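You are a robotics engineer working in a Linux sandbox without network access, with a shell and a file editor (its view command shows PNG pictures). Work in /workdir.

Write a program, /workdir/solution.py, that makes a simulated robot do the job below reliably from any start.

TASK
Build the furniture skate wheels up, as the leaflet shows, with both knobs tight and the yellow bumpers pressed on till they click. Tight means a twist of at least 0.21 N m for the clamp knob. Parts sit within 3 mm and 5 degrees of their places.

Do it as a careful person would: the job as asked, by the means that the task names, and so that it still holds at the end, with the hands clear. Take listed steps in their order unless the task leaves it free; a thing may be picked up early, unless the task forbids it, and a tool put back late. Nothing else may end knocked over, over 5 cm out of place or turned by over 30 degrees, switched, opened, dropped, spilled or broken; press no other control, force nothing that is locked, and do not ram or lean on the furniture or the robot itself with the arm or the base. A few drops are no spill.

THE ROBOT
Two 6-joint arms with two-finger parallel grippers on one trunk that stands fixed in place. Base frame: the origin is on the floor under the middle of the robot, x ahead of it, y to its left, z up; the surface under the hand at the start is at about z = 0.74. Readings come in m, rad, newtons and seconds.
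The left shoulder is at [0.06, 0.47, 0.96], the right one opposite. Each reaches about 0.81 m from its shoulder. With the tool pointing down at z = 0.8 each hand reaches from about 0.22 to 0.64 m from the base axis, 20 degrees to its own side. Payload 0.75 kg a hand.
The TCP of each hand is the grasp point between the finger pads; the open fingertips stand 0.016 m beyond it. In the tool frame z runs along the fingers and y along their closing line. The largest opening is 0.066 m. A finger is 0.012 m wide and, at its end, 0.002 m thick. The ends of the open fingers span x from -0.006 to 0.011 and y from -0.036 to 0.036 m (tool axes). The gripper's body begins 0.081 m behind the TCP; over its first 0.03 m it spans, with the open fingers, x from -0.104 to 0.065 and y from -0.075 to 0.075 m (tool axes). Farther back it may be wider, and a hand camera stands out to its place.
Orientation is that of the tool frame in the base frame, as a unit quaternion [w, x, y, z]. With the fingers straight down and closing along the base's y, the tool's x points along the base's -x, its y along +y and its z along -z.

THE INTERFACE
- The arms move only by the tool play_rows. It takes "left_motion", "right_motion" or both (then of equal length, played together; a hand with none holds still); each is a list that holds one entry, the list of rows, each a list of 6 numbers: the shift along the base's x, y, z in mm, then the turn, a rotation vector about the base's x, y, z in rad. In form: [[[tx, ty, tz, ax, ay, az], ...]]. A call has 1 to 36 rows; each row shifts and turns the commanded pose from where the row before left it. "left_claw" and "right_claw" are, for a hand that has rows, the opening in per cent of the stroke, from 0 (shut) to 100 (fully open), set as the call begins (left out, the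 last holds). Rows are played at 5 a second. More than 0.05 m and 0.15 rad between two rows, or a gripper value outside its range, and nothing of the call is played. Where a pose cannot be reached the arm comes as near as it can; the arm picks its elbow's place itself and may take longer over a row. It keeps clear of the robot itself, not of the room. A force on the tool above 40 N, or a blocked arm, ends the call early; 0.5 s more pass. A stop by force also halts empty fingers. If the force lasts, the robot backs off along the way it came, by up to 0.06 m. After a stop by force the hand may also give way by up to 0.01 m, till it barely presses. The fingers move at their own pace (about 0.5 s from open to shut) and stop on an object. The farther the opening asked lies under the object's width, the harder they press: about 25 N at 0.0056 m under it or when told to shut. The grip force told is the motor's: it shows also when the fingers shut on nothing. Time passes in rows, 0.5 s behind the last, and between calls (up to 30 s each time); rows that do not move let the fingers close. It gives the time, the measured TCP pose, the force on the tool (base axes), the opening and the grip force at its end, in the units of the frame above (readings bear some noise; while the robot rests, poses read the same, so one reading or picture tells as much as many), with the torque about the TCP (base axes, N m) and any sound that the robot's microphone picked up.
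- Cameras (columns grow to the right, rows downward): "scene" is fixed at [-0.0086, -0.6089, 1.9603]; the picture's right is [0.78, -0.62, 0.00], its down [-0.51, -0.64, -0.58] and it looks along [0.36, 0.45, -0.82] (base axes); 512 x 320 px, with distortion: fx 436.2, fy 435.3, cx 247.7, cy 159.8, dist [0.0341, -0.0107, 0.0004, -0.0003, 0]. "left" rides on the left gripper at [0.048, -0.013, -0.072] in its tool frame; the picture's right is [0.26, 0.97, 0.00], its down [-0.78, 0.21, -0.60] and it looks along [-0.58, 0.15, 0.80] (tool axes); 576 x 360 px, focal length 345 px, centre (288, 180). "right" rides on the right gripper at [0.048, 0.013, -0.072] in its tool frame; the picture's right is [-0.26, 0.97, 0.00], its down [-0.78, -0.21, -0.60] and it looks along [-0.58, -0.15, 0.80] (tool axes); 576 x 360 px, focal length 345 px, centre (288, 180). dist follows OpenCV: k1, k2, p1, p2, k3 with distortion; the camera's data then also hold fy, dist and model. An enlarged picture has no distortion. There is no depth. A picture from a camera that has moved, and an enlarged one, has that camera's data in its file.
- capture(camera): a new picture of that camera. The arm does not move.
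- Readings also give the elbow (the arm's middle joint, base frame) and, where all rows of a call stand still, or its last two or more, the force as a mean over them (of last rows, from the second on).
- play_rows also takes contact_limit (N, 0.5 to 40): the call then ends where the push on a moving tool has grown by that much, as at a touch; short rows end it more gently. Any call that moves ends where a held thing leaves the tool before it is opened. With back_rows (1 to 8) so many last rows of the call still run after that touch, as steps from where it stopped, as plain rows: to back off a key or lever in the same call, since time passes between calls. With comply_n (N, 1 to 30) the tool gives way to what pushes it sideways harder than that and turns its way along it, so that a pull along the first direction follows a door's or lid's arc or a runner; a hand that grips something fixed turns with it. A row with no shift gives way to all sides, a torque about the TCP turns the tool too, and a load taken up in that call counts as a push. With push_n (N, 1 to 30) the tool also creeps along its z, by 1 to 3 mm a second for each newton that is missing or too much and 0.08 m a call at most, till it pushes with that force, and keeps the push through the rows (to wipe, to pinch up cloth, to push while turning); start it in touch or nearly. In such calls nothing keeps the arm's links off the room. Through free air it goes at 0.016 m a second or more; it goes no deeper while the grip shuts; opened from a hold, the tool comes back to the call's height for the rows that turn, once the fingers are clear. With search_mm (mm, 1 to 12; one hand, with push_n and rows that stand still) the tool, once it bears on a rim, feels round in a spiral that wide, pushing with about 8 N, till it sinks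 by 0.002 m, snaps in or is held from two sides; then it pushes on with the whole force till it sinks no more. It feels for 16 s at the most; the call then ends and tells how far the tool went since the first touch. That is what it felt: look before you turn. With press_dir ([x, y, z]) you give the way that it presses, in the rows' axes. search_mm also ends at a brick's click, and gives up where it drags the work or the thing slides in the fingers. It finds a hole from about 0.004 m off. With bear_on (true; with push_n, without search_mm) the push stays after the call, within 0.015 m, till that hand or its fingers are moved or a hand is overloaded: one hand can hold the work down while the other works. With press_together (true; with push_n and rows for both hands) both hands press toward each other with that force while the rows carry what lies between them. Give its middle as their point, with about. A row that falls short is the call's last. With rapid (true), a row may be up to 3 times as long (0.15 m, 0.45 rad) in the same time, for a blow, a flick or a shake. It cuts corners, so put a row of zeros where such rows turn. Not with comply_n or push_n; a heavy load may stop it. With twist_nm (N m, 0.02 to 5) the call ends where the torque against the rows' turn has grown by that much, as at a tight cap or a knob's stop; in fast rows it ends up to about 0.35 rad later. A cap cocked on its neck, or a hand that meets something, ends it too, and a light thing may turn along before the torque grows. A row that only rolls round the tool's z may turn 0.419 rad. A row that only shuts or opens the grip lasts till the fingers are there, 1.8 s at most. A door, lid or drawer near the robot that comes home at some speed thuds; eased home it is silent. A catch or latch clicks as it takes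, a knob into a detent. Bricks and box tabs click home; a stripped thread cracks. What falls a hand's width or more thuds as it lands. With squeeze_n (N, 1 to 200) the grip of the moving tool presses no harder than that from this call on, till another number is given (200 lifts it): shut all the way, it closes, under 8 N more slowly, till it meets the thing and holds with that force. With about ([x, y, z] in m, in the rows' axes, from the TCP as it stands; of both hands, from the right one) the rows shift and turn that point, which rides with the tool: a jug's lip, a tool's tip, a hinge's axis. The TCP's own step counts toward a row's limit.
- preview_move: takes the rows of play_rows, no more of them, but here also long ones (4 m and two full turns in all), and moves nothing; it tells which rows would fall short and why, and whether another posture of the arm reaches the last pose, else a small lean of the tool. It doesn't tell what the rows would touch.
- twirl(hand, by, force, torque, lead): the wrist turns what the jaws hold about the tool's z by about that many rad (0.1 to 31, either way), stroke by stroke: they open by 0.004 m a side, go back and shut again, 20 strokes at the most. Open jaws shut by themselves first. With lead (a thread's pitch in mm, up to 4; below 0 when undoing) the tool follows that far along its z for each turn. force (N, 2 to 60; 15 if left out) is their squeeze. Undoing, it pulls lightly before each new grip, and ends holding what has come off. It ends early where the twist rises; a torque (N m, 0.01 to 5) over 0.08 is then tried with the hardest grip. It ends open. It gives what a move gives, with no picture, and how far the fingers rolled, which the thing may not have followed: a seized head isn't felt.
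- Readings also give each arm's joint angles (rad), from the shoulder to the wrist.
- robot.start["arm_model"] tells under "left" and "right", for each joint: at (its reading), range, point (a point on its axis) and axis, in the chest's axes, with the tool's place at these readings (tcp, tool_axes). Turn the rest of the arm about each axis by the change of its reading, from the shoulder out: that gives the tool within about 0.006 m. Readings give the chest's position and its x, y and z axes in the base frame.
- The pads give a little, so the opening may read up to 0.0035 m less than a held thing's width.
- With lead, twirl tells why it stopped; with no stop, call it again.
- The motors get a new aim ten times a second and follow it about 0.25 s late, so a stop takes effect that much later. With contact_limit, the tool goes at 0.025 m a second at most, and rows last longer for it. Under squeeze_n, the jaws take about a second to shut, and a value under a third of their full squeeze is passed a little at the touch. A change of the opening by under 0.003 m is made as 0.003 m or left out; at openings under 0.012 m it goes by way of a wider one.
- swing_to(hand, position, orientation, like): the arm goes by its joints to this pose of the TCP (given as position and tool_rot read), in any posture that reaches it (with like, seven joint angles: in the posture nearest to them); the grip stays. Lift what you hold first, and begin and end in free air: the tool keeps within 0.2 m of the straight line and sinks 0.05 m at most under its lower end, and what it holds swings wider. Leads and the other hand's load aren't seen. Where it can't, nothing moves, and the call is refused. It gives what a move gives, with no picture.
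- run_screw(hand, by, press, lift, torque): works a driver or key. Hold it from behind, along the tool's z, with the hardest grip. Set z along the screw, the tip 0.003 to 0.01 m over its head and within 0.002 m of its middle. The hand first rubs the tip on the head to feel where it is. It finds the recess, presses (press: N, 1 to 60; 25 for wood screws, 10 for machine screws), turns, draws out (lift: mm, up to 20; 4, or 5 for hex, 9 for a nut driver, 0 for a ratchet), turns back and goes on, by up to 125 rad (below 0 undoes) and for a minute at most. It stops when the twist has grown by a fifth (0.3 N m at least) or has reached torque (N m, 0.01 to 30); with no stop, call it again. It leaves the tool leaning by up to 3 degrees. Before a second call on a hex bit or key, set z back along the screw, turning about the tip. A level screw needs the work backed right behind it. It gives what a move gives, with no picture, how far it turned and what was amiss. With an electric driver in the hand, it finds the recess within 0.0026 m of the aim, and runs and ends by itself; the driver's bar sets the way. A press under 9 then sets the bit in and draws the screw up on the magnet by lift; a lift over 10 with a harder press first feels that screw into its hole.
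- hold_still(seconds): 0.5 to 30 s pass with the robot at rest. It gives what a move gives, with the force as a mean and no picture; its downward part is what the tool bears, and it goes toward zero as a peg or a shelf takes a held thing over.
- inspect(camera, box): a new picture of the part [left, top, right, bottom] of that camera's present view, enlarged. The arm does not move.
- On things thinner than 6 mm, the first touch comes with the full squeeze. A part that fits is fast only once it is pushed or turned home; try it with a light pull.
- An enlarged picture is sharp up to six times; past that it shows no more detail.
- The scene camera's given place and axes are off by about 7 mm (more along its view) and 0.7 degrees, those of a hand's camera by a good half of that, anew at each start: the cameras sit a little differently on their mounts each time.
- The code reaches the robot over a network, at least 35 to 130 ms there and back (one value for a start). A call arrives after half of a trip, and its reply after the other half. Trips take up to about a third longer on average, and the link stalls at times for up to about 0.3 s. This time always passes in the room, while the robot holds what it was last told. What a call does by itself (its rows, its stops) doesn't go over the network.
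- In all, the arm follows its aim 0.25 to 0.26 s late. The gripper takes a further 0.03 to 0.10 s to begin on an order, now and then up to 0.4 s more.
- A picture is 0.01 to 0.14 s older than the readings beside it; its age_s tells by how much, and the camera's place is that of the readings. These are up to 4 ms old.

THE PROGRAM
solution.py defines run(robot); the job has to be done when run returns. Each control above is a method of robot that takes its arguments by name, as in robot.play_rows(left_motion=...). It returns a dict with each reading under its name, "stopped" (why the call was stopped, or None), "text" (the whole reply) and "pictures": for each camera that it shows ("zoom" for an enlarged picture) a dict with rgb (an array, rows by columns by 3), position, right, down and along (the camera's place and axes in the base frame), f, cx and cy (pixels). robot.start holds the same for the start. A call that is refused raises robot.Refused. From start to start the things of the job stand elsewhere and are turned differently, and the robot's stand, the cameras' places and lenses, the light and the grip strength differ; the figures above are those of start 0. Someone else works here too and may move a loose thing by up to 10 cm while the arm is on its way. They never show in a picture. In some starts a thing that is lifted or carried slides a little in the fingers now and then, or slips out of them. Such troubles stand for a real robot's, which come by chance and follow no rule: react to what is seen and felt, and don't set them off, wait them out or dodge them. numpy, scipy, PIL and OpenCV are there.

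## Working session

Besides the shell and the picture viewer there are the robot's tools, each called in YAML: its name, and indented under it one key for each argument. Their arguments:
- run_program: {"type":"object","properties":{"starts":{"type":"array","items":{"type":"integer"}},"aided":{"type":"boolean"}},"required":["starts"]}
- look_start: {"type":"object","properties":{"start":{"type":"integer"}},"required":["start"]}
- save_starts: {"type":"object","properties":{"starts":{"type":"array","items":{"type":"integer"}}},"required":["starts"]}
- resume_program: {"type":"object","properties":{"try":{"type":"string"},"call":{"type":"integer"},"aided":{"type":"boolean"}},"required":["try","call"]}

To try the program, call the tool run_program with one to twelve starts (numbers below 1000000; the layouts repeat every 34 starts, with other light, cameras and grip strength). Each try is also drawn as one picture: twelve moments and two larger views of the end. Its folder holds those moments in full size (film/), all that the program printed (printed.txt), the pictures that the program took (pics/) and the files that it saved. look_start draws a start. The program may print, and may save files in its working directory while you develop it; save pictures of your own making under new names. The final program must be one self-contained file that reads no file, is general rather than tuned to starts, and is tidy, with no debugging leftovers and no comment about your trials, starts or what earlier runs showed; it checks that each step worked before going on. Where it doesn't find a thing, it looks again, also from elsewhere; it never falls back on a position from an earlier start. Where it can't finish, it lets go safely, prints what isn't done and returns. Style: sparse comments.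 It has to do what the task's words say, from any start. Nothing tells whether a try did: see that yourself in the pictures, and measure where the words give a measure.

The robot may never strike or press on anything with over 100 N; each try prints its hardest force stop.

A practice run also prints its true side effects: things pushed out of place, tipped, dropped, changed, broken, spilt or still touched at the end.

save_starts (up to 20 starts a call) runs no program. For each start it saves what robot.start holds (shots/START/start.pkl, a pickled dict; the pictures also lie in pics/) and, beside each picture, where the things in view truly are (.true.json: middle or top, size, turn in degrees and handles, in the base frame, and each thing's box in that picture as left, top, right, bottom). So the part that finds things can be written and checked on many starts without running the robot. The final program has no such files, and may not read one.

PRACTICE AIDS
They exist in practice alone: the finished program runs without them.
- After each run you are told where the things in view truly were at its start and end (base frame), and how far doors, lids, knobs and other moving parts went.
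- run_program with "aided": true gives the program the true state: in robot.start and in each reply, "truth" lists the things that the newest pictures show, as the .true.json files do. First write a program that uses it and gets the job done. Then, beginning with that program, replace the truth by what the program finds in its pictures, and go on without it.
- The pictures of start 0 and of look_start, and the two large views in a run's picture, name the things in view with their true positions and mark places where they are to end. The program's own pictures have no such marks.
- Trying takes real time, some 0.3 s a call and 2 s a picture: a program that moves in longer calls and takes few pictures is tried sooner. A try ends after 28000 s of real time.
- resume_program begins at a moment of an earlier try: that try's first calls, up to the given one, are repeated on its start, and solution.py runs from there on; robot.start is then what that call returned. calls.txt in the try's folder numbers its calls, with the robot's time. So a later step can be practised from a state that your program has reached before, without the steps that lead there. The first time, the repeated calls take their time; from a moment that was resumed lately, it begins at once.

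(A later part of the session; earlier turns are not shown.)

```bash
cd /workdir; cat src/f_job.py | sed -n 520,720p
```

```text
        for force in 12, 18, 24, 30:
            if self.clicked(seat) or arm.push(force):
                break
            note("press", force, "snap" * self.clicked(seat))
        arm.push(2)

    def press_on_top(self, bumper, seat):
        """Presses a bumper that sits on its peg with the shut fingertips."""
        puts = [self.options(arm, bumper, seat) for arm in self.arms]
        arm, put = min(zip(self.arms, puts), key=lambda pair: pair[1].least())
        R = put.poses.reshape(-1, 4, 4)[put.cost.argmin(), :3, :3]
        target = pose(apply(seat, UP * 23 * MM) - R @ (3 * MM, 0, 16 * MM), R)
        self.use(arm)
        arm.travel(raised(target, 40 * MM), **arm.claw(0))
        self.look(arm)
        arm.descend(raised(target, 8 * MM))
        arm.ease(raised(target, -2 * MM))
        self.press(arm, seat)
        arm.line(arm.tool() @ BACK_OFF, touching=True)
        arm.grip(0.05)
        self.confirm(arm, bumper)
        if not self.clicked(seat):
            raise Setback("it does not click")

    def gauge(self, arm, knob, seat):
        """Looks how high a knob stands on its stud."""
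        view = self.look(arm)
        cov = spread(np.array([0.7, 0.7, 2.5]) * MM, np.array([1.5, 1.5, 12]) * DEG) + view.doubt_at(knob.middle)
        guess = pose(np.r_[seat[:2, 3], knob.T[2, 3]])
        fit = max((fit_part(view, KNOBS, guess @ pose(R=rot(2, a * DEG)), cov, 4 * MM) for a in (0, 20, 40)),
                  key=lambda f: f.score)
        note("refit", KNOBS, view, fit)
        if fit.score > 0.5:
            knob.T = pose(np.r_[seat[:2, 3], fit.T[2, 3]], rot(2, yaw_of(fit.T)))
        return knob.T[2, 3] - seat[2, 3]

    def turn(self, arm, poses, gently):
        """One stroke, from grip to letting go. Returns the highest twist, or None if the fingers met no knob."""
        if not arm.lag_known or gap(arm.tool(), poses[0])[2] > 6 * MM:
            arm.descend(raised(poses[0], 5 * MM))
        arm.ease(poses[0], 2 * MM)
        twists = []
        if 22 * MM < arm.grip(0, 200 if gently else 12) < 35 * MM:
            # The hand bears down a little all the while, so as not to lift the deck out of its jig.
            poses = raised(poses, min(gap(poses[0], arm.tool())[2], 0))
            if gently:
                steps = np.vstack([between(A, B, 3)[:-1] for A, B in zip(poses, poses[1:])])
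                for goal in arm.led(arm.posture(steps)[1:], 3):
                    stopped = arm.send([goal], True)
                    note("twist", arm, poses[0])
                    twists.append(arm.torque)
                    if stopped or np.mean(twists[-2:]) > TIGHT:
                        break
            else:
                stopped = arm.trace(arm.posture(poses[1:]), 20 * MM, touching=True, push=3, may_stop=True, twist_nm=0.15)
                note("stroke", arm, poses[-1])
                twists.append(min(max(arm.torque, stopped * SNUG), TIGHT))
        arm.grip(46 * MM)
        return np.mean(twists[-2:]) if twists else None

    def screw(self, knob, seat):
        """Runs a knob down its stud, stroke by stroke, and tightens it in small steps."""
        arm, stroke = self.stroke(knob, seat)
        self.use(arm)
        arm.travel(raised(seat, 40 * MM) @ stroke[0], **arm.claw(46 * MM))
        height = self.gauge(arm, knob, seat)
        arm.descend(raised(seat, height + 5 * MM) @ stroke[0])
        sweep, turned, twists = (len(stroke) - 1) * 10, 0, [0, 0]
        note("sweep", arm.side, sweep, np.arccos(-stroke[0][2, 2]) / DEG)
        while turned < 3600:
            poses = raised(seat, np.clip(height - turned % 720 / 360 * PITCH, 0, 8 * MM)) @ stroke
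            twists.append(self.turn(arm, poses, twists[-1] >= SNUG))
            if twists[-1] is None:
                break
            knob.tight = twists[-1] > TIGHT or min(twists[-3:]) > 0.33
            if knob.tight:
                break
            back = poses[:norm(gap(arm.tool()[None], poses)[:, 3:]).argmin() + 1][::-1]
            arm.trace(arm.posture(back), 30 * MM, touching=True)
            turned += sweep
            if turned % 720 < sweep:
                height = self.gauge(arm, knob, seat)
        arm.line(raised(arm.tool(), 35 * MM), 12 * MM, touching=True)
        if not knob.tight:
            self.confirm(arm, knob)
            raise Setback("it does not come tight")
        if self.gauge(arm, knob, seat) > 3.5 * MM:
            knob.tight = False
            raise Setback("it is tight, but not down on its bar")

    def put_back(self, arm):
        """Sets the held part down on a free spot, or else where it was."""
        part = arm.held
        turns = pose(R=rot(2, np.arange(12) * 30 * DEG))
        spots = np.vstack([spot @ turns for spot in self.spots(arm, part) if lean_of(spot) < 0.1])
        tools = spots @ inv(part.grip)
        q = arm.joints(tools)
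        fine = np.minimum(arm.spare(q), arm.spare(arm.joints(tools @ BACK_OFF))) > 0.08
        for k in sorted(np.flatnonzero(fine), key=lambda k: abs(q[k] - arm.q).sum())[:40]:
            if room(tools[k, None], gripper(arm.width + 12 * MM), self.obstacles()) > 0:
                return self.set_down(arm, tools[k], spots[k])
        self.set_down(arm, part.origin, part.origin @ part.grip)

    def recover(self):
        """After a setback: frees the hand, and notes what it has dropped."""
        arm = self.active
        arm.rest(1.0)
        part = arm.held
        if part and arm.width < 12 * MM:
            self.lose(part, arm.tool()[:3, 3])
            arm.held = None
        elif part:
            part.setbacks += 1
            part.T = arm.tool() @ part.grip
            if any(part.sits(seat) for seat in self.vacant(part.kind)):
                self.release(arm)
            else:
                self.put_back(arm)
        elif arm.width < 40 * MM:
            arm.grip(arm.width + 12 * MM)

    def advance(self, kind, seat):
        """Takes the next step toward filling a seat."""
        part = next((p for p in self.loose(kind) if p.sits(seat)), None)
        if self.lost is not None or not self.loose(kind):
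            near, self.lost = seat[:3, 3] * (0, 3, 0) if self.lost is None else self.lost, None
            self.search(kind, near)
        elif not part:
            parts = self.candidates(kind, seat)
            cost, *plan = self.plan(parts, seat)
            if not plan:
                if parts:
                    self.loosen(min(parts, key=lambda p: norm(p.middle - seat[:3, 3])), seat)
                raise NoWay("no way was found to bring it there")
            note("plan", kind, seat, (cost, *plan))
            arm, part, goal, first, last = plan
            if kind is BUMPERS and lean_of(part.T) > 1 and not part.checked:
                self.check_ends(arm, part)
            else:
                self.transfer(arm, part, goal, first, last, seat)
        elif kind is KNOBS and not part.tight:
            self.screw(part, seat)
        elif kind is BUMPERS and not self.clicked(seat):
            self.press_on_top(part, seat)
        else:
            part.seat = seat
            part.T = kind.like(seat, part.T)
            self.bench = self.bench + [s.moved(part.T) for s in kind.solids]

    def fit_all(self, kind):
        seats = sorted(kind.seats, key=lambda T: (-T[1, 3] * self.active.sign, -T[0, 3]))
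        for _ in range(10 + 6 * len(seats)):
            try:
                self.advance(kind, seats[0])
            except self.troubles as why:
                print("%s: %s" % (kind.name, why))
                self.free_hand(kind)
                if isinstance(why, NoWay):
                    seats = seats[1:] + seats[:1]
            seats = [seat for seat in seats if any(seat is T for T in self.vacant(kind))]
            if not seats:
                return
        raise Setback("a %s could not be fitted" % kind.name)

    def free_hand(self, kind):
        for _ in range(3):
            try:
                return self.recover()
            except self.troubles as why:
                print("%s: %s" % (kind.name, why))
        raise Setback("the hand could not be freed")

    def clear_away(self):
        """Opens a hand that still holds something, and swings both arms aside."""
        arm = self.active
        if arm and arm.held:
            arm.send([raised(arm.command, -20 * MM * k) for k in range(1, 12)], True, contact_limit=10)
            arm.grip(0.066)
            arm.held = None
        for either in sorted(self.arms, key=lambda other: other is not arm):
            self.park(either, 0.2)


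def run(robot):
    job = Job(robot)
    try:
        job.begin()
        for kind in KINDS:
            job.fit_all(kind)
    except job.troubles as why:
        print("Stopped: %s." % why)
    try:
        job.clear_away()
    except job.troubles as why:
        print("The arms are not parked: %s." % why)
    undone = ["%d x %s" % (len(job.vacant(kind)), kind.name) for kind in KINDS if job.vacant(kind)]
    print("Not fitted: %s." % ", ".join(undone) if undone else "The skate is built.")
```

```bash
cd /workdir; cat src/e_find.py
```

```text
# ---------------------------------------------------------------- parts

PAD = np.array([2.5, 0, 10]) * MM


class Kind:
    """A sort of part: its shape, how it can lie, how it can be held, and where it goes.

    grasps[hold, way] is the tool's pose in the part's frame. The ways of one hold
    differ only by a turn that the part's symmetry or its axle allows.
    The part meets its pins at guide over its seat and sinks by itself to within rest of it."""

    def __init__(self, name, solids, period, area, falls, width, grasps, places, level, guide, rest):
        self.name, self.solids, self.period, self.area = name, solids, period, area
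        self.body, self.middle = [s for s in solids if s.stuff], solids[0].middle
        self.corners = np.vstack([s.corners for s in solids])
        self.skin = np.vstack([self.corners[::2]] + [s.points[::4] for s in solids if s.bulky])
        self.radius = norm(self.corners[:, :2]).max()
        self.falls = [exp(np.array(w) * DEG) for w in falls]
        self.width, self.grasps = width * MM, grasps
        self.seats = [pose(np.r_[at, level] * MM) for at in places]
        self.guide, self.rest = guide * MM, rest * MM

    def resting(self, R, at):
        """Its pose when it is turned by R and let down with its coloured middle over a point, and the level it meets."""
        T = pose((at - R @ self.middle) * (1, 1, 0), R)
        P = apply(T, self.skin)
        level = ground(P)
        depth = level - P[..., 2]
        return raised(T, depth.max(-1)), np.take_along_axis(level, depth.argmax(-1)[..., None], -1)[..., 0]

    def afloat(self, T):
        """How high its lowest point is over the deck, the board or the table."""
        P = apply(T, self.skin)
        return (P[..., 2] - ground(P)).min(-1)

    def level(self, T):
        """The orientation nearest to T's in which it can lie on level ground."""
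        up = min([np.eye(3)] + self.falls, key=lambda R: abs(R[2, 2] - T[2, 2]))[2]
        return Rotation.align_vectors([UP], [T[:3, :3] @ up])[0].as_matrix() @ T[:3, :3]

    def stances(self, R, at):
        """The poses in which it may lie over a point, level or propped on a step, and the doubt about their tilt."""
        T, level = self.resting(R, at)
        yield T, 1.5 * DEG
        for out in np.array([(1, 0, 0), (-1, 0, 0), (0, 1, 0), (0, -1, 0)]):
            if ground(at + out * 8 * MM) < level <= ground(at - out * self.radius):
                poses, levels = self.resting(exp(np.outer(np.arange(3, 52, 3) * DEG, np.cross(UP, out))) @ R, at)
                if (levels < level).any():
                    yield poses[np.argmax(levels < level)], 4 * DEG

    def crowds(self, T, seat):
        """Whether a part at T is in the way of one that is to go onto a seat."""
        return (abs(apply(inv(seat) @ T, self.skin)[:, :2]) < self.corners[:, :2].max(0) + MM).all(1).any()

    def askew(self, grasp):
        """By how much a grasp of a long part is turned off square; the part yields as the fingers shut."""
        return wrap(np.arctan2(-grasp[..., 0, 1], grasp[..., 1, 1]), np.pi) * (self.solids is BAR)

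    def span(self, grasp):
        if self.solids is CASTOR:
            return np.where(abs(grasp[..., 0, 1]) > 0.95, 31 * MM, self.width)
        return np.where(abs(grasp[..., 2, 1]) > 0.95, self.corners[:, 2].max(), self.width)

    def opening(self, grasp, placing=False):
        return np.minimum(self.span(grasp) + (10 if placing else 18) * MM + 0.03 * abs(self.askew(grasp)), 66 * MM)

    def like(self, T, other):
        """The same pose of the part, turned by its symmetry to be nearest to another."""
        yaw = yaw_of(inv(T) @ other)
        return T @ pose(R=rot(2, yaw - wrap(yaw, np.pi) if self.period == np.pi else yaw))

    def miss(self, T, goal):
        return gap(self.like(T, goal), goal)


def ground(P):
    x, y = abs(P[..., 0]), abs(P[..., 1])
    return np.where((x < 0.1) & (y < 0.15), 0, np.where((x < BOARD_HALF[0]) & (y < BOARD_HALF[1]), BOARD_Z, TABLE_Z))


def grasps(height, depth, tilts, yaws, swings=(0,), skews=(0,), shifts=(0,), rolls=(0,)):
    """Tool poses that bring the pads, depth behind the fingertips, to both sides of a point."""
    t, x, r = grid(tilts, shifts, rolls).T[..., None]
    a, s, k = grid(yaws, swings, skews).T * DEG
    way = pose(UP * height * MM, rot(0, s) @ rot(2, a)) @ pose(x[..., None] * (MM, 0, 0), rot(2, k))
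    return way @ aim(np.zeros(3), 0, t * DEG) @ pose(R=rot(2, r * DEG)) @ pose((-PAD[0], 0, (depth - 16) * MM))


def round_grasps(height, depth, half):
    """Holds across a round part, and the two by its end faces."""
    yaws = np.arange(0, 360, 15)
    return np.vstack([grasps(height, depth, np.arange(-180, 180, 5), yaws), grasps(half, 6, [90], yaws, rolls=(90, -90))])


TILTS = np.arange(-65, 66, 5)
CASTORS = Kind("castor", CASTOR, np.pi, (300, 2600), [(0, 111, 0), (97, 0, 0)], 50,
               np.vstack([grasps(34, 10, TILTS, (0, 180), np.arange(-60, 61, 20)), grasps(32, 8, TILTS, (90, 270), [0] * 7)]),
               CASTOR_SEATS, 0, 8, 0)
BARS = Kind("keeper bar", BAR, np.pi, (900, 4500), [], 32,
            grasps(8, 4, TILTS, (0, 180), skews=(0, -20, 20, -35, 35), shifts=(-32, 0, 32)), STUDS, 3, 23.5, 0)
KNOBS = Kind("clamp knob", KNOB, np.pi / 3, (250, 1500), [(0, 92, 0), (0, 180, 0)], 31,
             round_grasps(20, 6, 13), STUDS, 15, 11.5, 7)
BUMPERS = Kind("bumper", BUMPER, 0, (450, 1700), [(0, 90, 0)], 35, round_grasps(11, 5.5, 10), PEGS, 0, 12.5, 3)
KINDS = (CASTORS, BARS, KNOBS, BUMPERS)


class Part:
    """A part's pose, its seat once it is fitted, and its pose in the hand while it is held."""

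    def __init__(self, kind, T, rank=0.0):
        self.kind, self.T, self.seat, self.grip, self.origin = kind, T, None, None, None
        self.rank, self.moves, self.setbacks = rank, 0, 0
        self.checked, self.tight = False, False

    @property
    def middle(self):
        return apply(self.T, self.kind.middle)

    @property
    def burden(self):
        """What it adds to a plan's cost; a part that strays on the deck is best taken first."""
        return self.setbacks - 3 * (ground(self.middle) == 0)

    def sits(self, seat):
        """Whether it is on the pins of a seat; a round part may still have to be screwed or pressed down."""
        miss = self.kind.miss(self.T, seat)
        aside, above, askew = (6 * MM, 10 * MM, 20 * DEG) if self.kind.rest else (2.5 * MM, 2.3 * MM, 4 * DEG)
        return norm(miss[:2]) < aside and -miss[2] < above and norm(miss[3:]) < askew


def hanging(T):
    """A castor's pose once it has swung level about its axle."""
    return T @ about(rot(0, np.arctan2(-T[2, 1], T[2, 2])), UP * AXLE)


# ---------------------------------------------------------------- finding things

def reaches(view, p, doubt):
    """Search widths in pixels for a thing whose place is known within doubt."""
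    first = np.clip(doubt * view.f / norm(p - view.T[:3, 3]), 4, 30)
    return np.geomspace(first, 2, int(np.log(first / 2) / 0.55) + 2).round().astype(int)


def hull(uv):
    """The convex outline of picture points, and its middle."""
    outline = cv2.convexHull(np.asarray(uv, np.float32))
    m = cv2.moments(outline)
    return outline, np.array([m["m10"], m["m01"]]) / max(m["m00"], 1e-6)


def blobs(view, mask, height, areas, fullness=0):
    """The outlines and places of a mask's patches of some size."""
    mask = cv2.morphologyEx(np.uint8(mask), cv2.MORPH_OPEN, np.ones((5, 5), np.uint8))
    for contour in cv2.findContours(mask, cv2.RETR_EXTERNAL, cv2.CHAIN_APPROX_SIMPLE)[0]:
        outline, uv = hull(contour)
        p = view.on_level(uv, ground(view.on_level(uv, height)) + height)
        area = cv2.contourArea(outline) * ((p - view.T[:3, 3]) @ view.T[:3, 2] / view.f) ** 2 / norm(view.rays(uv))
        full = cv2.contourArea(contour) >= fullness * cv2.contourArea(outline)
        if full and areas[0] < area / MM ** 2 < areas[1] and -0.4 < p[0] < 0.25 and abs(p[1]) < 0.62:
            yield outline, p


def patches(view, kind, known):
    """The outlines and places of what may be parts of a kind, other than the known ones."""
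    free = ~view.covered(view.screens[:1] + [(kind.body, p.T) for p in known])
    mask, height = np.uint8(view.maps[kind.body[0].stuff] > 0.5), kind.middle[2]
    if kind is not KNOBS:
        return list(blobs(view, mask & free, height, kind.area))
    dark = np.argwhere((view.maps["dark"] > 0.25) & free)[:, ::-1]
    for hub, p in blobs(view, (view.maps["yellow"] > 0.5) & free, height, (120, 650)):
        head = dark[norm(dark - hull(hub)[1]) < 18 * MM * view.f / norm(p - view.T[:3, 3])]
        if len(head) > cv2.contourArea(hub) / 5:
            cv2.fillConvexPoly(mask, np.int32(hull(np.vstack([hub[:, 0], head]))[0]), 1)
    found = list(blobs(view, mask & free, height, kind.area))
    # On a shaded table a knob stands out only by being darker still.
    for level in np.arange(3.4, 4.7, 0.1):
        for outline, p in blobs(view, mask & free & (view.light < level), height, (520, 1100), 0.8):
            if all(overlap(outline, other) < 0.6 for other, _ in found):
                found.append((outline, p))
    return found


def overlap(shape, outline):
    shared = cv2.intersectConvexConvex(shape, outline)[0]
    return shared / (cv2.contourArea(shape) + cv2.contourArea(outline) - shared)


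def silhouette(view, kind, T):
    return hull(view.project(apply(T, np.vstack([s.corners for s in kind.body]))))


def lying_guesses(view, kind, outline, p):
    """Poses in which a part may lie there: how well each covers the patch, and the doubt about its tilt."""
    turns = [(rot(2, a), 0) for a in np.arange(0, kind.period or 0.1, 15 * DEG)]
    turns += [(rot(2, a) @ R, 2 * DEG) for R in kind.falls for a in np.arange(18) * 20 * DEG]
    target = hull(outline)[1]

    def recentred(T):
        middle = apply(T, kind.middle)
        shape, uv = silhouette(view, kind, T)
        return shape + np.float32(target - uv), view.on_level(view.project(middle) + target - uv, middle[2])

    for R, rarity in turns:
        for T, doubt in kind.stances(R, recentred(kind.resting(R, p)[0])[1]):
            shape, middle = recentred(T)
            yield overlap(shape, outline), pose(middle - apply(T, kind.middle)) @ T, doubt + rarity


def fit_part(view, kind, guess, cov, doubt, shape=np.eye(4)):
    """Fits a part; shown is how much of it is in sight, score how much of that matches."""
    centre = apply(guess, kind.middle)
    fit = Fit([view], [s.moved(shape) for s in kind.solids], guess, cov, centre, reaches(view, centre, doubt))
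    P = apply(fit.T, kind.solids[0].points[::3])
    fit.shown = np.mean(view.holds(view.project(P)) & ~view.hidden(P, view.screens[:1]))
    fit.score = fit.share if fit.count > 8 else 0.0
    return fit


def best_fit(view, kind, guesses, shift):
    """The best fit from a list of poses with the doubt about their tilt; the doubtful ones count less."""
    fits = []
    for T, doubt in guesses:
        cov = spread((shift, shift, doubt / 35), (doubt, doubt, 40 * shift)) + view.doubt_at(apply(T, kind.middle))
        fit = fit_part(view, kind, T, cov, max(shift, 6 * MM))
        fit.rank = fit.score - doubt / 2
        fits.append(fit)
        if fit.rank > 0.94:
            break
    return max(fits, key=lambda f: f.rank)


def find(view, kind, outline, p):
    """The best fit of a loose part to a patch."""
    guesses = [g[1:] for g in sorted(lying_guesses(view, kind, outline, p), key=lambda g: g[2] / 2 - g[0])[:8]]
    fit = best_fit(view, kind, guesses, 8 * MM)
    if fit.score < 0.75 and (abs(p[:2]) < np.add((0.119, 0.169), kind.radius)).all():
        propped = best_fit(view, kind, [(raised(T, 5 * MM), 14 * DEG) for T, _ in guesses[:4]], 8 * MM)
        fit = max(fit, propped, key=lambda f: f.rank)
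    return fit


def refind(view, kind, T):
    """The best fit of a part that was seen at T before."""
    guesses = [(T, 2 * DEG)] + list(kind.stances(kind.level(T), apply(T, kind.middle))) + [(T, 8 * DEG)]
    return best_fit(view, kind, guesses, 4 * MM)


def crossing(sightings, near):
    """The point that the sight lines through the middles of some patches pass closest."""
    A, b = 1e-3 * np.eye(3), 1e-3 * near
    for view, outline in sightings:
        d = unit(view.rays(hull(outline)[1]))
        across = np.eye(3) - np.outer(d, d)
        A, b = A + across, b + across @ view.T[:3, 3]
    return np.linalg.solve(A, b)


def find_anyhow(sightings, kind, middle):
    """The best fit of a part to its patches in several views, whichever way it is turned."""
    views, turn = [view for view, _ in sightings], np.arange(0, 360, 15)
    angles = grid(turn[:12], turn[:12] - 90, turn if kind is CASTORS else turn[:12] - 90)
    a, b, c = (angles if kind.period == np.pi else grid(turn, turn[:13], [0])).T * DEG
    R = rot(2, a) @ rot(1, b) @ rot(0, c)
    guesses = pose(middle - R @ kind.middle, R)
    guesses = guesses[kind.afloat(guesses) > -8 * MM]
    cover = [sum(overlap(silhouette(view, kind, T)[0], outline) for view, outline in sightings) for T in guesses]
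    fits, tried = [], []
    for T in guesses[np.argsort(np.negative(cover) + 2 * kind.afloat(guesses))]:
        if all(norm(kind.miss(T, other)[3:]) > 10 * DEG for other in tried):
            tried.append(T)
            fit = Fit(views, kind.solids, T, spread(5 * MM, 12 * DEG), middle, (10, 6, 4, 3, 2))
            afloat = kind.afloat(fit.T)
            fit.rank = fit.share * (fit.count > 20) - 0.3 * ramp(afloat, -2 * MM, -8 * MM) - 0.05 * ramp(afloat, 2 * MM, 30 * MM)
            fits.append(fit)
            if len(fits) == 30:
                break
    return max(fits, key=lambda f: f.rank, default=None)


def hollow_face(view, T):
    """Which end of a bumper is turned to the camera (1 top, -1 underside, 0 neither), and whether it shows a hole."""
    facing = unit(view.T[:3, 3] - apply(T, BUMPERS.middle)) @ T[:3, 2]
    P = apply(T, lathe([(r, 20 * (facing > 0)) for r in (1, 2.5, 10, 12)], sides=12))
    uv = view.project(P)
    if abs(facing) < 0.45 or not view.holds(uv).all() or view.hidden(P[:24], view.screens).any():
        return 0, False
    u, v = uv.round().astype(int).T
    light = view.rgb[v, u, :2].sum(1)
    note("face", facing, np.median(light[:24]) / np.median(light[24:]))
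    return int(np.sign(facing)), np.median(light[:24]) < 0.8 * np.median(light[24:])


def find_deck(view):
    """The deck's rough pose in the view's frame: wood with the dark mat all round it."""
    step, top = 4 * MM, 0.775
    xs, ys = np.arange(0.15, 1.0, step), np.arange(-0.6, 0.6, step)
    uv = view.project(grid(xs, ys, [top])).reshape(len(xs), len(ys), 2).astype(np.float32)
    free = ~view.covered(view.screens[:1])
    wood, mat = (cv2.remap(view.maps[name] * free, uv, None, cv2.INTER_LINEAR) for name in ("wood", "mat"))
    best = (-np.inf, None)
    for yaw in np.arange(-20, 21, 4) * DEG:
        x, y, _ = abs(grid(np.arange(-45, 46), np.arange(-60, 61), [0]) * step @ rot(2, yaw)).T.reshape(3, 91, 121)
        inside = (x < 0.1) & (y < 0.15)
        pattern = np.float32(inside) - (~inside & (x < 0.145) & (y < 0.21))
        _, score, _, (j, i) = cv2.minMaxLoc(cv2.filter2D(wood - mat, -1, pattern, borderType=cv2.BORDER_CONSTANT))
        best = max(best, (score, pose((xs[i], ys[j], top), rot(2, yaw))), key=lambda b: b[0])
    return best[1]


# ---------------------------------------------------------------- choosing grasps

BACK_OFF = pose(np.array([15, 0, -55]) * MM)


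def room(poses, cloud, bodies):
    """For each tool pose, the least free space between the gripper and the things about it."""
    P = apply(poses, cloud)
    margin = np.broadcast_to(2 * MM + 0.05 * norm(cloud * (1, 0, 1) - UP * 16 * MM), P.shape[:2])
    free = P[..., 2] - ground(P) - margin + 2.2 * MM
    lo, hi = P.min((0, 1)) - 0.03, P.max((0, 1)) + 0.03
    for solids, T in bodies:
        for s in solids:
            middle = apply(T, s.middle)
            if s.bulky and (middle + s.radius > lo).all() and (middle - s.radius < hi).all():
                near = ((P - middle) ** 2).sum(-1) < (s.radius + 0.02) ** 2
                distance = (apply(inv(T), P[near]) @ s.planes[:, :3].T + s.planes[:, 3]).max(1)
                free[near] = np.minimum(free[near], distance - margin[near])
    return free.min(1)


class Options:
    """What each grasp of a part at T costs an arm. Free space is checked only as it matters."""

    def __init__(self, arm, kind, T, bodies, placing=False, guide=0.0):
        askew = abs(kind.askew(kind.grasps))
        self.kind, self.poses, self.bodies = kind, T @ kind.grasps, bodies
        self.own = [(kind.solids, T)]
        self.widths, self.spans = kind.opening(kind.grasps, placing), kind.span(kind.grasps)
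        self.q = arm.joints(self.poses)
        stages = (self.poses, self.poses @ BACK_OFF, raised(self.poses, guide + 0.015))
        spare = np.min([arm.spare(arm.joints(P)) for P in stages], 0)
        up = self.poses[..., 2, :3]
        sight, slant, lean = np.arccos(np.clip([-up @ arm.mount[:3, 2], up[..., 1], -up[..., 2]], -1, 1)) / DEG
        cost = (ramp(spare, 0.15, 0) ** 2 + (sight / 70) ** 2 + ((slant - 90) / 35) ** 2 + (lean / 60) ** 2 + 4 * askew
                + (1.2 if guide else 0.5) * ramp(arm.bend(self.q), 1.0, 0.3) ** 2 + (guide > 0) * 2.5 * ramp(sight, 30, 60))
        aside = norm(apply(kind.grasps, PAD)[..., :2]) > 0.01
        cost += 0.5 * aside + 1.0 * (self.spans < kind.width) + arm.retried(self.poses)
        self.open = (spare > 0) & (lean < 67) & ~(placing & (askew > 0.1)) & ~((guide > 0) & aside)
        self.cost = np.where(self.open, cost, np.inf)

    def check(self, rank):
        chosen = self.open & (rank <= np.sort(np.where(self.open, rank, np.inf), None)[30]) & np.isfinite(rank)
        if chosen.any():
            poses, bodies = self.poses[chosen], self.bodies + self.own
            wide, shut = (np.array([gripper(w) for w in widths[chosen]]) for widths in (self.widths, self.spans))
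            free = np.min([room(poses, wide, bodies), room(poses @ BACK_OFF, wide, bodies),
                           room(poses, shut, self.bodies) + 3.5 * MM], 0)
            self.cost[chosen] += np.where(free > -1.5 * MM, ramp(free, 2 * MM, 0) / 2 + 3 * ramp(free, 0, -1.5 * MM), np.inf)
            self.open &= ~chosen

    def least(self):
        while self.open.flat[self.cost.argmin()]:
            self.check(self.cost)
        return self.cost.min()

    def pair(self, puts):
        """The cheapest hold that serves both to pick here and to put there: its cost and the two grasps."""
        roll = abs(self.q[:, :, None, 5] - puts.q[:, None, :, 5])
        extra = 0.15 * roll + (self.kind is CASTORS) * 2 * ramp(roll, 2.2, 3)
        while True:
            cost = self.cost[:, :, None] + puts.cost[:, None] + extra
            hold, i, j = np.unravel_index(cost.argmin(), cost.shape)
            if np.isinf(cost.min()) or not (self.open[hold, i] or puts.open[hold, j]):
                return cost.min(), self.kind.grasps[hold, i], self.kind.grasps[hold, j]
            self.check(cost.min(2))
            puts.check(cost.min(1))
```

```bash
cd /workdir; cat src/d_kin.py; cat src/b_models.py
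```

```text
# ---------------------------------------------------------------- arm

STIFFNESS = np.array([43, 265, 227, 10.4, 37, 10.4])
PLAY = np.array([2, 15, 9, 4, 4.5, 4]) / 1000
NIMBLE = np.array([1, 0, 0, 0.4, 1, 0])
DOWNWARD = np.r_[-UP, 0, 0, 0]


class Chain:
    """The kinematics of one arm. With all joints at zero it points straight up."""

    def __init__(self, model, chest):
        real = [i for i, axis in enumerate(model["axis"]) if norm(np.array(axis)) > 0.5]
        T, points, signs = np.eye(4), [], []
        for i, k in zip(real, (2, 1, 1, 2, 1, 2)):
            point, axis = np.array(model["point"][i]), np.array(model["axis"][i])
            points.append(apply(T, point))
            signs.append(np.sign((T[:3, :3] @ axis)[k]))
            T = T @ about(exp(-model["at"][i] * unit(axis)), point)
        self.shoulder = points[1] + np.round(chest, 3)
        upper = (points[2] - points[1]) * (1, 0, 1)
        self.upper, self.kink = norm(upper), np.arctan2(upper[0], upper[2])
        self.fore = points[4][2] - points[2][2]
        self.hand = apply(T, model["tcp"])[2] - points[4][2]
        self.limits = np.sort(np.array(model["range"])[real] * np.array(signs)[:, None], axis=1)

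    def frames(self, q):
        """The tool's pose, and a point on and the direction of each joint's axis."""
        a, b, c, d, e, f = np.moveaxis(q, -1, 0)
        R1 = rot(2, a)
        R3 = R1 @ rot(1, b + c)
        R5 = R3 @ rot(2, d) @ rot(1, e)
        elbow = self.shoulder + (R1 @ rot(1, b + self.kink))[..., 2] * self.upper
        wrist = elbow + R3[..., 2] * self.fore
        points = [self.shoulder, self.shoulder, elbow, wrist, wrist, wrist]
        axes = [UP, R1[..., 1], R1[..., 1], R3[..., 2], R5[..., 1], R5[..., 2]]
        return pose(wrist + R5[..., 2] * self.hand, R5 @ rot(2, f)), points, axes

    def tool(self, q):
        return self.frames(q)[0]

    def wrist_ahead(self, q):
        reach = self.upper * np.sin(q[..., 1] + self.kink) + self.fore * np.sin(q[..., 1] + q[..., 2])
        return self.shoulder[0] + reach * np.cos(q[..., 0])

    def jacobian(self, q):
        T, points, axes = self.frames(q)
        return np.c_[np.cross(axes, T[:3, 3] - np.array(points)), axes].T

    def joints(self, T, least_bend=0.22):
        """The joint angles for a tool pose; beyond its reach the arm is stretched toward it."""
        w = T[..., :3, 3] - T[..., :3, 2] * self.hand - self.shoulder
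        cosine = (norm(w) ** 2 - self.upper ** 2 - self.fore ** 2) / (2 * self.upper * self.fore)
        bend = np.arccos(np.clip(cosine, -1, np.cos(least_bend)))
        waist = np.arctan2(w[..., 1], w[..., 0])
        slope = (np.arctan2(norm(w[..., :2]), w[..., 2])
                 - np.arctan2(self.fore * np.sin(bend), self.upper + self.fore * np.cos(bend)))
        M = flip(rot(2, waist) @ rot(1, slope + bend)) @ T[..., :3, :3]
        return np.stack([waist, slope - self.kink, bend + self.kink, np.arctan2(M[..., 1, 2], M[..., 0, 2]),
                         np.arccos(np.clip(M[..., 2, 2], -1, 1)), np.arctan2(M[..., 2, 1], -M[..., 2, 0])], -1)


def aim(p, heading, tilt):
    """A tool pose that leans by tilt toward heading, with the camera on its upper side."""
    return pose(p, rot(2, heading) @ rot(1, np.pi - tilt) @ rot(2, np.pi))


class Arm:
    """One arm with its hand and camera. Poses are true ones, in the deck's frame.

    The joints lag behind their aim by their friction, so the aim is led ahead by as much.
    The readings' errors are learnt from where the bench shows in the pictures."""

    def __init__(self, robot, side):
        self.robot, self.side, self.sign = robot, side, 1 if side == "left" else -1
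        self.chain = Chain(robot.start["arm_model"][side], robot.start["chest position"])
        self.bounds = self.chain.limits + (0.04, -0.04)
        self.bounds[2:5, 0] = -np.inf, -2.0, 0.2
        self.bounds[3, 1] = 2.0
        self.clicks, self.tried = [], []
        self.take(robot.start)
        plumb = pose(self.read[:3, 3], rot(1, np.pi))
        self.command = plumb if norm(gap(self.read, plumb)) < 4 * DEG else self.read
        self.offset, self.lead, self.lag_known = np.zeros(6), np.zeros(6), False
        self.base, self.zero, self.tip = np.eye(4), np.zeros(6), np.eye(4)
        self.cov = np.diag(np.r_[0.01, 0.015, 0.02, 0.04, 0.04, 0.05, [2 * MM] * 3, [0.01] * 3,
                                 0.02, 0.02, 0.006, 0.003, 0.003, 0.04] ** 2)
        self.mount = inv(self.read) @ View(robot.start["pictures"][side]).T
        self.cast, self.slip, self.held = np.zeros(2), np.eye(4), None

    # ---- where it is

    def take(self, reply):
        w, x, y, z = reply[self.side + "_tool_rot"]
        self.read = pose(reply[self.side + "_position"], Rotation.from_quat([x, y, z, w]).as_matrix())
        self.q = self.chain.joints(self.read, 0)
        self.width, self.bearing = reply[self.side + "_gripper_width"], reply[self.side + "_force"][2] > 18
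        self.torque = (UP - self.read[:3, 2]) @ reply[self.side + "_wrist_torque"] / 2
        if any(sound in str(reply.get("heard")) for sound in ("snap", "click")):
            self.clicks.append(self.tool()[:2, 3])
        return reply

    def tool(self, q=None):
        return self.slip @ self.base @ self.chain.tool((self.q if q is None else q) + self.zero) @ self.tip

    def joints(self, T):
        return self.chain.joints(inv(self.slip @ self.base) @ T @ inv(self.tip)) - self.zero

    def bend(self, q):
        return q[..., 2] + self.zero[2] - self.chain.kink

    def spare(self, q):
        """How far the joints are from the bounds that they are kept within, and the wrist from the trunk."""
        inside = np.minimum(q - self.bounds[:, 0], self.bounds[:, 1] - q).min(-1)
        return np.min([inside, self.bend(q) - 0.3, 5 * (self.chain.wrist_ahead(q) - 0.24)], 0)

    def retried(self, poses):
        """A cost for poses that are like those tried before."""
        return sum(0.7 * ramp(norm(norm((poses - T) * (1, 1, 1, 10))), 0.7, 0) for T in self.tried)

    def sensitivity(self):
        T, turn = self.tool(), np.kron(np.eye(2), self.base[:3, :3])
        return np.c_[turn @ self.chain.jacobian(self.q + self.zero), np.kron(np.eye(2), T[:3, :3]), lever(T[:3, 3])]

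    def doubt(self):
        B = self.sensitivity()
        return B @ self.cov @ B.T + spread(1.3 * MM, 0.009)

    def learn(self, T, cov):
        """Takes in the tool's pose as seen; what the model can't explain is kept as slip."""
        self.slip = np.eye(4)
        B, S = self.sensitivity(), self.doubt()
        gain = self.cov @ B.T @ inv(S)
        x = gain @ gap(self.tool(), T)
        self.cov = self.cov - gain @ (S - cov) @ gain.T
        self.zero, self.tip = self.zero + x[:6], self.tip @ twist(x[6:12], np.zeros(3))
        self.base = twist(x[12:], np.zeros(3)) @ self.base
        self.slip = T @ inv(self.tool())

    # ---- moving

    def send(self, goals, may_stop=False, **options):
        """Plays commanded poses as rows; tells whether they were stopped."""
        rows, last = [], self.command
        for goal in goals:
            row, last = gap(last, goal), goal
            n = int(max(norm(row[:3]) / 0.049, norm(row[3:]) / 0.148)) + 1
            rows += [row * (1000, 1000, 1000, 1, 1, 1) / n] * n
        for batch in np.array_split(np.array(rows), (len(rows) + 35) // 36):
            reply = self.take(self.robot.play_rows(**{self.side + "_motion": [batch.tolist()]}, **options))
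            if reply["stopped"]:
                self.lead, self.command, self.lag_known = np.zeros(6), self.read, False
                if may_stop:
                    return True
                raise Setback(reply["stopped"])
        self.command = last
        return False

    def claw(self, width):
        return {self.side + "_claw": float(np.clip(width / 0.066 * 100, 0, 100))}

    def grip(self, width, squeeze=200):
        self.send([self.command], True, squeeze_n=squeeze, **self.claw(width))
        return self.width

    def push(self, force):
        return self.send([self.command] * 6, True, push_n=force, press_dir=[0, 0, -1])

    def rest(self, seconds):
        self.take(self.robot.hold_still(seconds=seconds))

    def note_lag(self):
        due = self.chain.tool(self.q + self.lead * PLAY)
        self.offset, self.lag_known = gap(due, self.command), True
        if norm(self.offset[:3]) > 45 * MM or norm(self.offset[3:]) > 12 * DEG:
            self.command, self.offset = due, np.zeros(6)
            raise Astray("the %s arm did not get where it was sent" % self.side)

    def led(self, path, push):
        """The commands that take the joints on along a path while the hand pushes down with a force."""
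        goals = []
        for before, q in zip(path, path[1:]):
            self.lead = np.clip(self.lead + (q - before) / 0.002, -1, 1)
            give = push * DOWNWARD @ self.chain.jacobian(q) / STIFFNESS
            goals.append(nudged(self.chain.tool(q + self.lead * PLAY + give), self.offset))
        return goals

    def follow(self, path, touching=False, push=0, **options):
        """Plays joint positions; in free air, what is left of the lag is learnt."""
        stopped = self.send(self.led(np.vstack([self.q, path]), push), **options)
        if not (stopped or touching):
            self.note_lag()
        return stopped

    def trace(self, path, speed, **options):
        """Follows a dense joint path, eased at both ends; speed is in m per row."""
        tools = self.chain.tool(path)
        d = gap(tools[:-1], tools[1:])
        effort = np.max([norm(d[:, :3]) / speed, norm(d[:, 3:]) / 0.135, abs(np.diff(path, axis=0)).max(1) / 0.25], 0)
        s = np.r_[0, np.cumsum(effort + 1e-9)]
        for n in range(1, 400):
            pace = np.minimum(np.minimum((np.arange(n) + 1) / 1.7, (n - np.arange(n)) / 2.8), 1)
            if pace.sum() >= s[-1]:
                break
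        at = np.cumsum(pace) / pace.sum() * s[-1]
        return self.follow(np.stack([np.interp(at, s, q) for q in path.T], 1), **options)

    def bounded(self, path):
        return np.clip(path, *(self.bounds + (-0.03, 0.03)).T)

    def posture(self, poses):
        """The joint path through poses, from the present joint angles on."""
        return np.vstack([self.q, self.bounded(np.unwrap(np.vstack([self.q, self.joints(poses)]), axis=0)[1:])])

    def line(self, T, speed=20 * MM, **options):
        return self.trace(self.posture(between(self.tool(), T, 12)[1:]), speed, **options)

    def descend(self, T):
        """Comes down to T from a fixed height, so that the joints lag alike each time."""
        heights = np.array([40, 40, 31, 21, 13, 6, 2, 0]) * MM
        if self.tool()[2, 3] < T[2, 3] + 25 * MM:
            self.line(raised(self.tool(), T[2, 3] + 25 * MM - self.tool()[2, 3]), 12 * MM, touching=True)
        self.follow(self.posture(raised(T, heights))[1:])

    def steer(self, point, shift, touching=False):
        """Shifts a point of the hand a little; sideways this takes the waist and wrist alone, which lag least."""
        J, turn = self.chain.jacobian(self.q), self.base[:3, :3].T
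        moves = (lever(turn @ (point - self.tool()[:3, 3])) @ J)[:3]
        side, shift = moves[:2] * NIMBLE, turn @ shift
        dq = NIMBLE * (side.T @ np.linalg.solve(side @ side.T + 3e-4 * np.eye(2), shift[:2]))
        if abs(dq[0]) > 0.0005:
            dq[0], self.lead[0] = dq[0] + (np.sign(dq[0]) - self.lead[0]) * PLAY[0], np.sign(dq[0])
        goal = nudged(raised(self.command, shift[2] - moves[2] @ dq), J @ dq)
        self.send(between(self.command, goal, 2)[1:])
        if not touching:
            self.note_lag()

    def ease(self, T, within=1.3 * MM):
        """Steers down to T from just above it, or until the hand bears on something."""
        for n in range(8):
            miss = gap(self.tool(), T)[:3]
            if self.bearing or (norm(miss[:2]) < within and miss[2] > -within) or (n > 3 and miss[2] > -5 * MM):
                break
            self.steer(self.tool()[:3, 3], np.r_[0.8 * miss[:2], np.clip(miss[2], -6 * MM, 0)], True)
        note("eased", self, T)

    def route(self, T):
        """The joint path up, over everything on the bench, and down to T."""
        cloud = gripper(self.width)
        if self.held:
            cloud = np.vstack([cloud, apply(self.held.grip, self.held.kind.corners)])

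        def lifted(poses):
            return raised(poses, np.maximum(CLEAR - apply(poses, cloud)[..., 2].min(-1), 0))

        up = self.posture(between(self.tool(), lifted(self.tool()), 6))
        down = np.unwrap(self.bounded(self.joints(between(T, lifted(T), 6))), axis=0)[::-1]
        across = np.linspace(up[-1], down[0], 40)
        across = across + wrap(self.joints(lifted(self.tool(across))) - across)
        return np.vstack([up, self.bounded(across), down])

    def travel(self, T, **options):
        self.slip = np.eye(4)
        try:
            self.trace(self.route(T), 38 * MM, **options)
        except Astray:
            self.trace(self.route(T), 38 * MM, **options)

    # ---- its camera

    def overview(self, p, height):
        """A pose from which the camera looks down on p."""
        to = p[:2] - apply(self.base, self.chain.shoulder)[:2]
        poses = aim(np.r_[p[:2], height - 0.085], np.arctan2(to[1], to[0]) + self.sign * 0.4, 35 * DEG)
        poses = pose(np.outer(np.arange(30) * -0.01, np.r_[unit(to), 0])) @ poses
        return poses[np.argmax(self.spare(self.joints(poses)) > 0.02)]

    def viewpoints(self, p):
        """Poses within reach from which the camera looks at p, and the directions it looks from."""
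        slant, bearing, roll = grid((10, 25, 40, 50), np.arange(0, 360, 30), np.arange(0, 360, 30)).T * DEG
        cameras = pose(p, rot(2, bearing) @ rot(1, np.pi - slant) @ rot(2, roll)) @ pose(UP * -0.21)
        poses = cameras @ inv(self.mount)
        q, lowest = self.joints(poses), apply(poses, gripper(0.066))[..., 2].min(1)
        fine = (self.spare(q) > 0.05) & (self.bend(q) > 0.65) & (lowest > CLEAR - 5 * MM)
        return poses[fine], -cameras[fine, :3, 2]

    def shoot(self):
        return self.robot.capture(camera=self.side)["pictures"][self.side]

    def view(self, shot):
        self.slip = np.eye(4)
        view = View(shot, self.tool() @ self.mount, self.cast)
        view.screens = [(fingers(self.width + 0.5 * MM), self.tool())]
        return view

    def calibrate(self, shots):
        """Finds the camera's true place on the hand from the fingers in some pictures."""
        views, pair = [View(shot, self.mount) for shot in shots], fingers(self.width)
        starts = grid((-4, 0, 4), (-4, 0, 4), np.arange(-15, 16, 5)) * MM @ self.mount[:3, :3].T
        fit = max((Fit(views, pair, np.eye(4), spread(5 * MM, 0.004), self.mount[:3, 3], (14, 8, 5, 3), np.r_[d, 0, 0, 0])
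                   for d in starts), key=lambda f: f.count)
        if fit.share > 0.4:
            self.mount = inv(fit.T) @ self.mount
        note("mount", self.side, fit.share, fit.x * 1000)


# ---------------------------------------------------------------- shapes

class Solid:
    """A convex piece of one material, with sample points along its edges."""

    def __init__(self, points, stuff, step=1.5 * MM, creases=False, traced=True, where=None, warp=None):
        hull = ConvexHull(points)
        _, first, face = np.unique(hull.equations.round(5), axis=0, return_index=True, return_inverse=True)
        self.planes, self.corners = hull.equations[first], hull.points[hull.vertices]
        self.stuff, self.creases, self.traced = stuff, creases, traced
        self.middle = (self.corners.max(0) + self.corners.min(0)) / 2
        self.radius = np.linalg.norm(self.corners - self.middle, axis=1).max()
        self.bulky = hull.volume > 30 * MM ** 3
        face, samples, faces = face.ravel(), [], []
        for i, (tri, others) in enumerate(zip(hull.simplices, hull.neighbors)):
            for k, j in enumerate(others):
                if face[i] < face[j]:
                    a, b = hull.points[np.delete(tri, k)]
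                    ends = np.linspace(a, b, max(1, round(np.linalg.norm(b - a) / step)) + 1)
                    samples.append(np.stack([ends[:-1], ends[1:]], 1))
                    faces += [(face[i], face[j])] * (len(ends) - 1)
        samples, faces = np.vstack(samples), np.array(faces)
        if where:
            keep = where(samples.mean(1))
            samples, faces = samples[keep], faces[keep]
        self.normals = self.planes[faces, :3]
        self.levels = self.planes[faces, 3]
        if warp:
            samples, self.corners = warp(samples), warp(self.corners)
        self.points, self.along = samples.mean(1), samples[:, 1] - samples[:, 0]
        self.outward = unit(self.normals.sum(1))
        self.sharp = (self.normals[:, 0] * self.normals[:, 1]).sum(1) < 0.3

    def moved(self, T):
        other, R = copy.copy(self), T[:3, :3].T
        other.corners, other.points, other.middle = (apply(T, P) for P in (self.corners, self.points, self.middle))
        other.along, other.outward, other.normals = self.along @ R, self.outward @ R, self.normals @ R
        other.planes, other.levels = self.planes @ inv(T), self.levels - other.normals @ T[:3, 3]
        return other

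    def blocks(self, eye, P):
        """Which of the sight lines from eye to the points P pass through this solid."""
        d = P - eye
        rate = d @ self.planes[:, :3].T
        t = -(self.planes[:, :3] @ eye + self.planes[:, 3]) / np.where(rate == 0, 1e-12, rate)
        enter = np.maximum(np.where(rate < 0, t, -np.inf).max(1), 0)
        return enter < np.minimum(np.where(rate >= 0, t, np.inf).min(1), 1)


def box(x, y, z):
    return grid(x, y, z) * MM


def lathe(profile, at=(0, 0), sides=32):
    """Points of an upright body of revolution from (radius, height) pairs in mm."""
    a = np.arange(sides) * 2 * np.pi / sides
    grow = 1 + (np.pi / sides) ** 2 / 3
    return np.vstack([np.c_[at[0] + r * grow * np.cos(a), at[1] + r * grow * np.sin(a), 0 * a + z]
                      for r, z in profile]) * MM


def rounded(x, y, r, z):
    return np.vstack([lathe([(r, z[0]), (r, z[1])], at, 16) for at in grid((r - x, x - r), (r - y, y - r))])


def disc(at, r, z, stuff="", sides=16):
    return Solid(lathe([(r, z - 0.1), (r, z)], at, sides), stuff)


def post(at, r, neck, tip, top, sides):
    body = lathe([(r, 0), (r, neck), (tip, top - 0.1)], at, sides)
    return [Solid(body, "shade", where=lambda P: P[:, 2] < (top - 0.3) * MM), disc(at, tip, top, "steel", sides)]


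def about_axle(profile, sides=40):
    return lathe(profile, sides=sides)[:, ::-1] + (0, 0, AXLE)


def lobed(P, depth=0.1):
    swell = 1 + depth * (1 + np.cos(6 * np.arctan2(P[..., 1:2], P[..., :1])))
    return np.concatenate([P[..., :2] * swell, P[..., 2:]], -1)


def fingers(width):
    """Both fingers in the tool's frame; only their ends are traced."""
    wedge = finger_wedge(16, -60) + (0, width / 2, 0)
    return [Solid(wedge * (1, s, 1), "dark", where=lambda P: P[:, 2] > -22 * MM) for s in (-1, 1)]


# The deck's frame: origin in the middle of its top, x along its short side.
BOARD_Z, TABLE_Z = -21 * MM, -35 * MM
BOARD_HALF = np.array([154.5, 440]) * MM
STUDS = grid([0], (-85, 85))
CASTOR_SEATS = grid((-64, 64), (-85, 85))
HOLES = grid((-22, 22), (-20, 20))
PINS = (CASTOR_SEATS[:, None] + HOLES).reshape(-1, 2)
PEGS = grid((-87, 87), (-137, 137))
AXLE, CLEAR = 34 * MM, 72 * MM

JIG = [Solid(box((sx * a, sx * 110.85), (sy * b, sy * 160.7), (-21, -10.8)), "wood", 2 * MM,
             where=lambda P: (abs(P[:, :2]) > (0.11, 0.16)).any(1))
       for sx, sy in grid((-1, 1), (-1, 1)) for a, b in ((101, 121.5), (71.7, 151))]
BOARD = [Solid(box((-154.5, 154.5), (-440, 440), (-35, -21.1)), "wood", 50 * MM, traced=False),
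         Solid(box((-150.6, 150.6), (-436, 436), (-21.1, -21)), "mat", 3 * MM)]
DECK = ([Solid(rounded(99.75, 149.7, 12, (-17.8, 0)), "wood", 2 * MM,
               where=lambda P: (abs(P[:, :2]) < (0.068, 0.118)).any(1))]
        + sum((post(at, 3, 4.9, 1.5, 8.1, 12) for at in PINS), [])
        + sum((post(at, 4.6, 10.2, 3.1, 12.5, 16) for at in PEGS), [])
        + sum((post(at, 3.85, 25.3, 3, 26.3, 16) for at in STUDS), []))
BENCH = DECK + BOARD + JIG

# A part's frame: origin in the middle of its underside, z up, x along the axle or the bar.
CASTOR = ([Solid(about_axle([(22.4, -8.8), (24.1, -8.1), (24.85, -6.4), (24.85, 6.4), (24.1, 8.1), (22.4, 8.8)]), "red"),
           Solid(box((-30, 30), (-29, 29), (2, 2.1)), "")]
          + [disc(at, 3.35, 2.15) for at in HOLES]
          + [Solid(np.vstack([box((s * 11, s * 13.5), (-24, 24), [2]), box((s * 11, s * 13.5), (-11, 11), [43])]),
                   "", traced=False) for s in (-1, 1)]
          + [Solid(box((-29, 29), (-28, 28), (0, 1)), "", 50 * MM, traced=False)])
BAR = [Solid(box((-46, 46), (-16, 16), (0.2, 11.8)), "blue", creases=True), disc((0, 0), 4.6, 11.85)]
KNOB = [Solid(lathe([(13.2, 12.5), (13.2, 26)], sides=48), "black", creases=True, warp=lobed),
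        Solid(lathe([(10.5, 0), (10.5, 12.5)]), "yellow")]
BUMPER = [Solid(lathe([(15.1, 0), (17.4, 2.3), (17.4, 16.8), (16.4, 19.1), (14.1, 20.1)]), "yellow")]

# What stands round the board: the leaflet, the wall, and odds and ends beyond both ends.
AROUND = [Solid(points, "", 1.0, traced=False) for points in (
    np.vstack([box((165, 300), (-180, 180), [-35]), box((260, 300), (-180, 180), [260])]),
    box((290, 330), (-900, 900), (-35, 500)),
    box((-300, 300), (540, 800), (-35, 20)), box((-300, 300), (-800, -540), (-35, 20)))]


def surface(corners, step):
    """Points all over a box or wedge, given by its corners in the order of box()."""
    c = corners.reshape(2, 2, 2, 3)
    ticks = [np.linspace(0, 1, int(norm(np.diff(c, axis=k)).max() / step) + 2) for k in range(3)]
    u = grid(*ticks)
    u = u[((u == 0) | (u == 1)).any(1)]
    w = np.stack([1 - u, u], -1)
    return np.einsum("ni,nj,nk,ijkd->nd", w[:, 0], w[:, 1], w[:, 2], c)


def finger_wedge(far, near):
    """The corners of the part of a shut finger between two places along the tool's z."""
    end, root = box((-1.9, 8.1), (0, 1.8), [16]), box((-27.8, 24.2), (7.1, 33.8), [-60])
    return np.stack([end + (root - end) * (16 - z) / 76 for z in (far, near)], 1).reshape(-1, 3)


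FINGER = np.vstack([surface(finger_wedge(16, -14), 6 * MM), surface(finger_wedge(-20, -62), 13 * MM)])
PALM = np.vstack([surface(box(*sides), 28 * MM) for sides in (
    ((-22, 22), (-75, 75), (-96, -72)), ((-30, 30), (-35, 35), (-230, -100)),
    ((42, 68), (-28, 28), (-95, -70)), ((-115, -60), (-25, 25), (-140, -100)))])


def gripper(width):
    finger = FINGER + (0, width / 2, 0)
    return np.vstack([finger, finger * (1, -1, 1), PALM])
```

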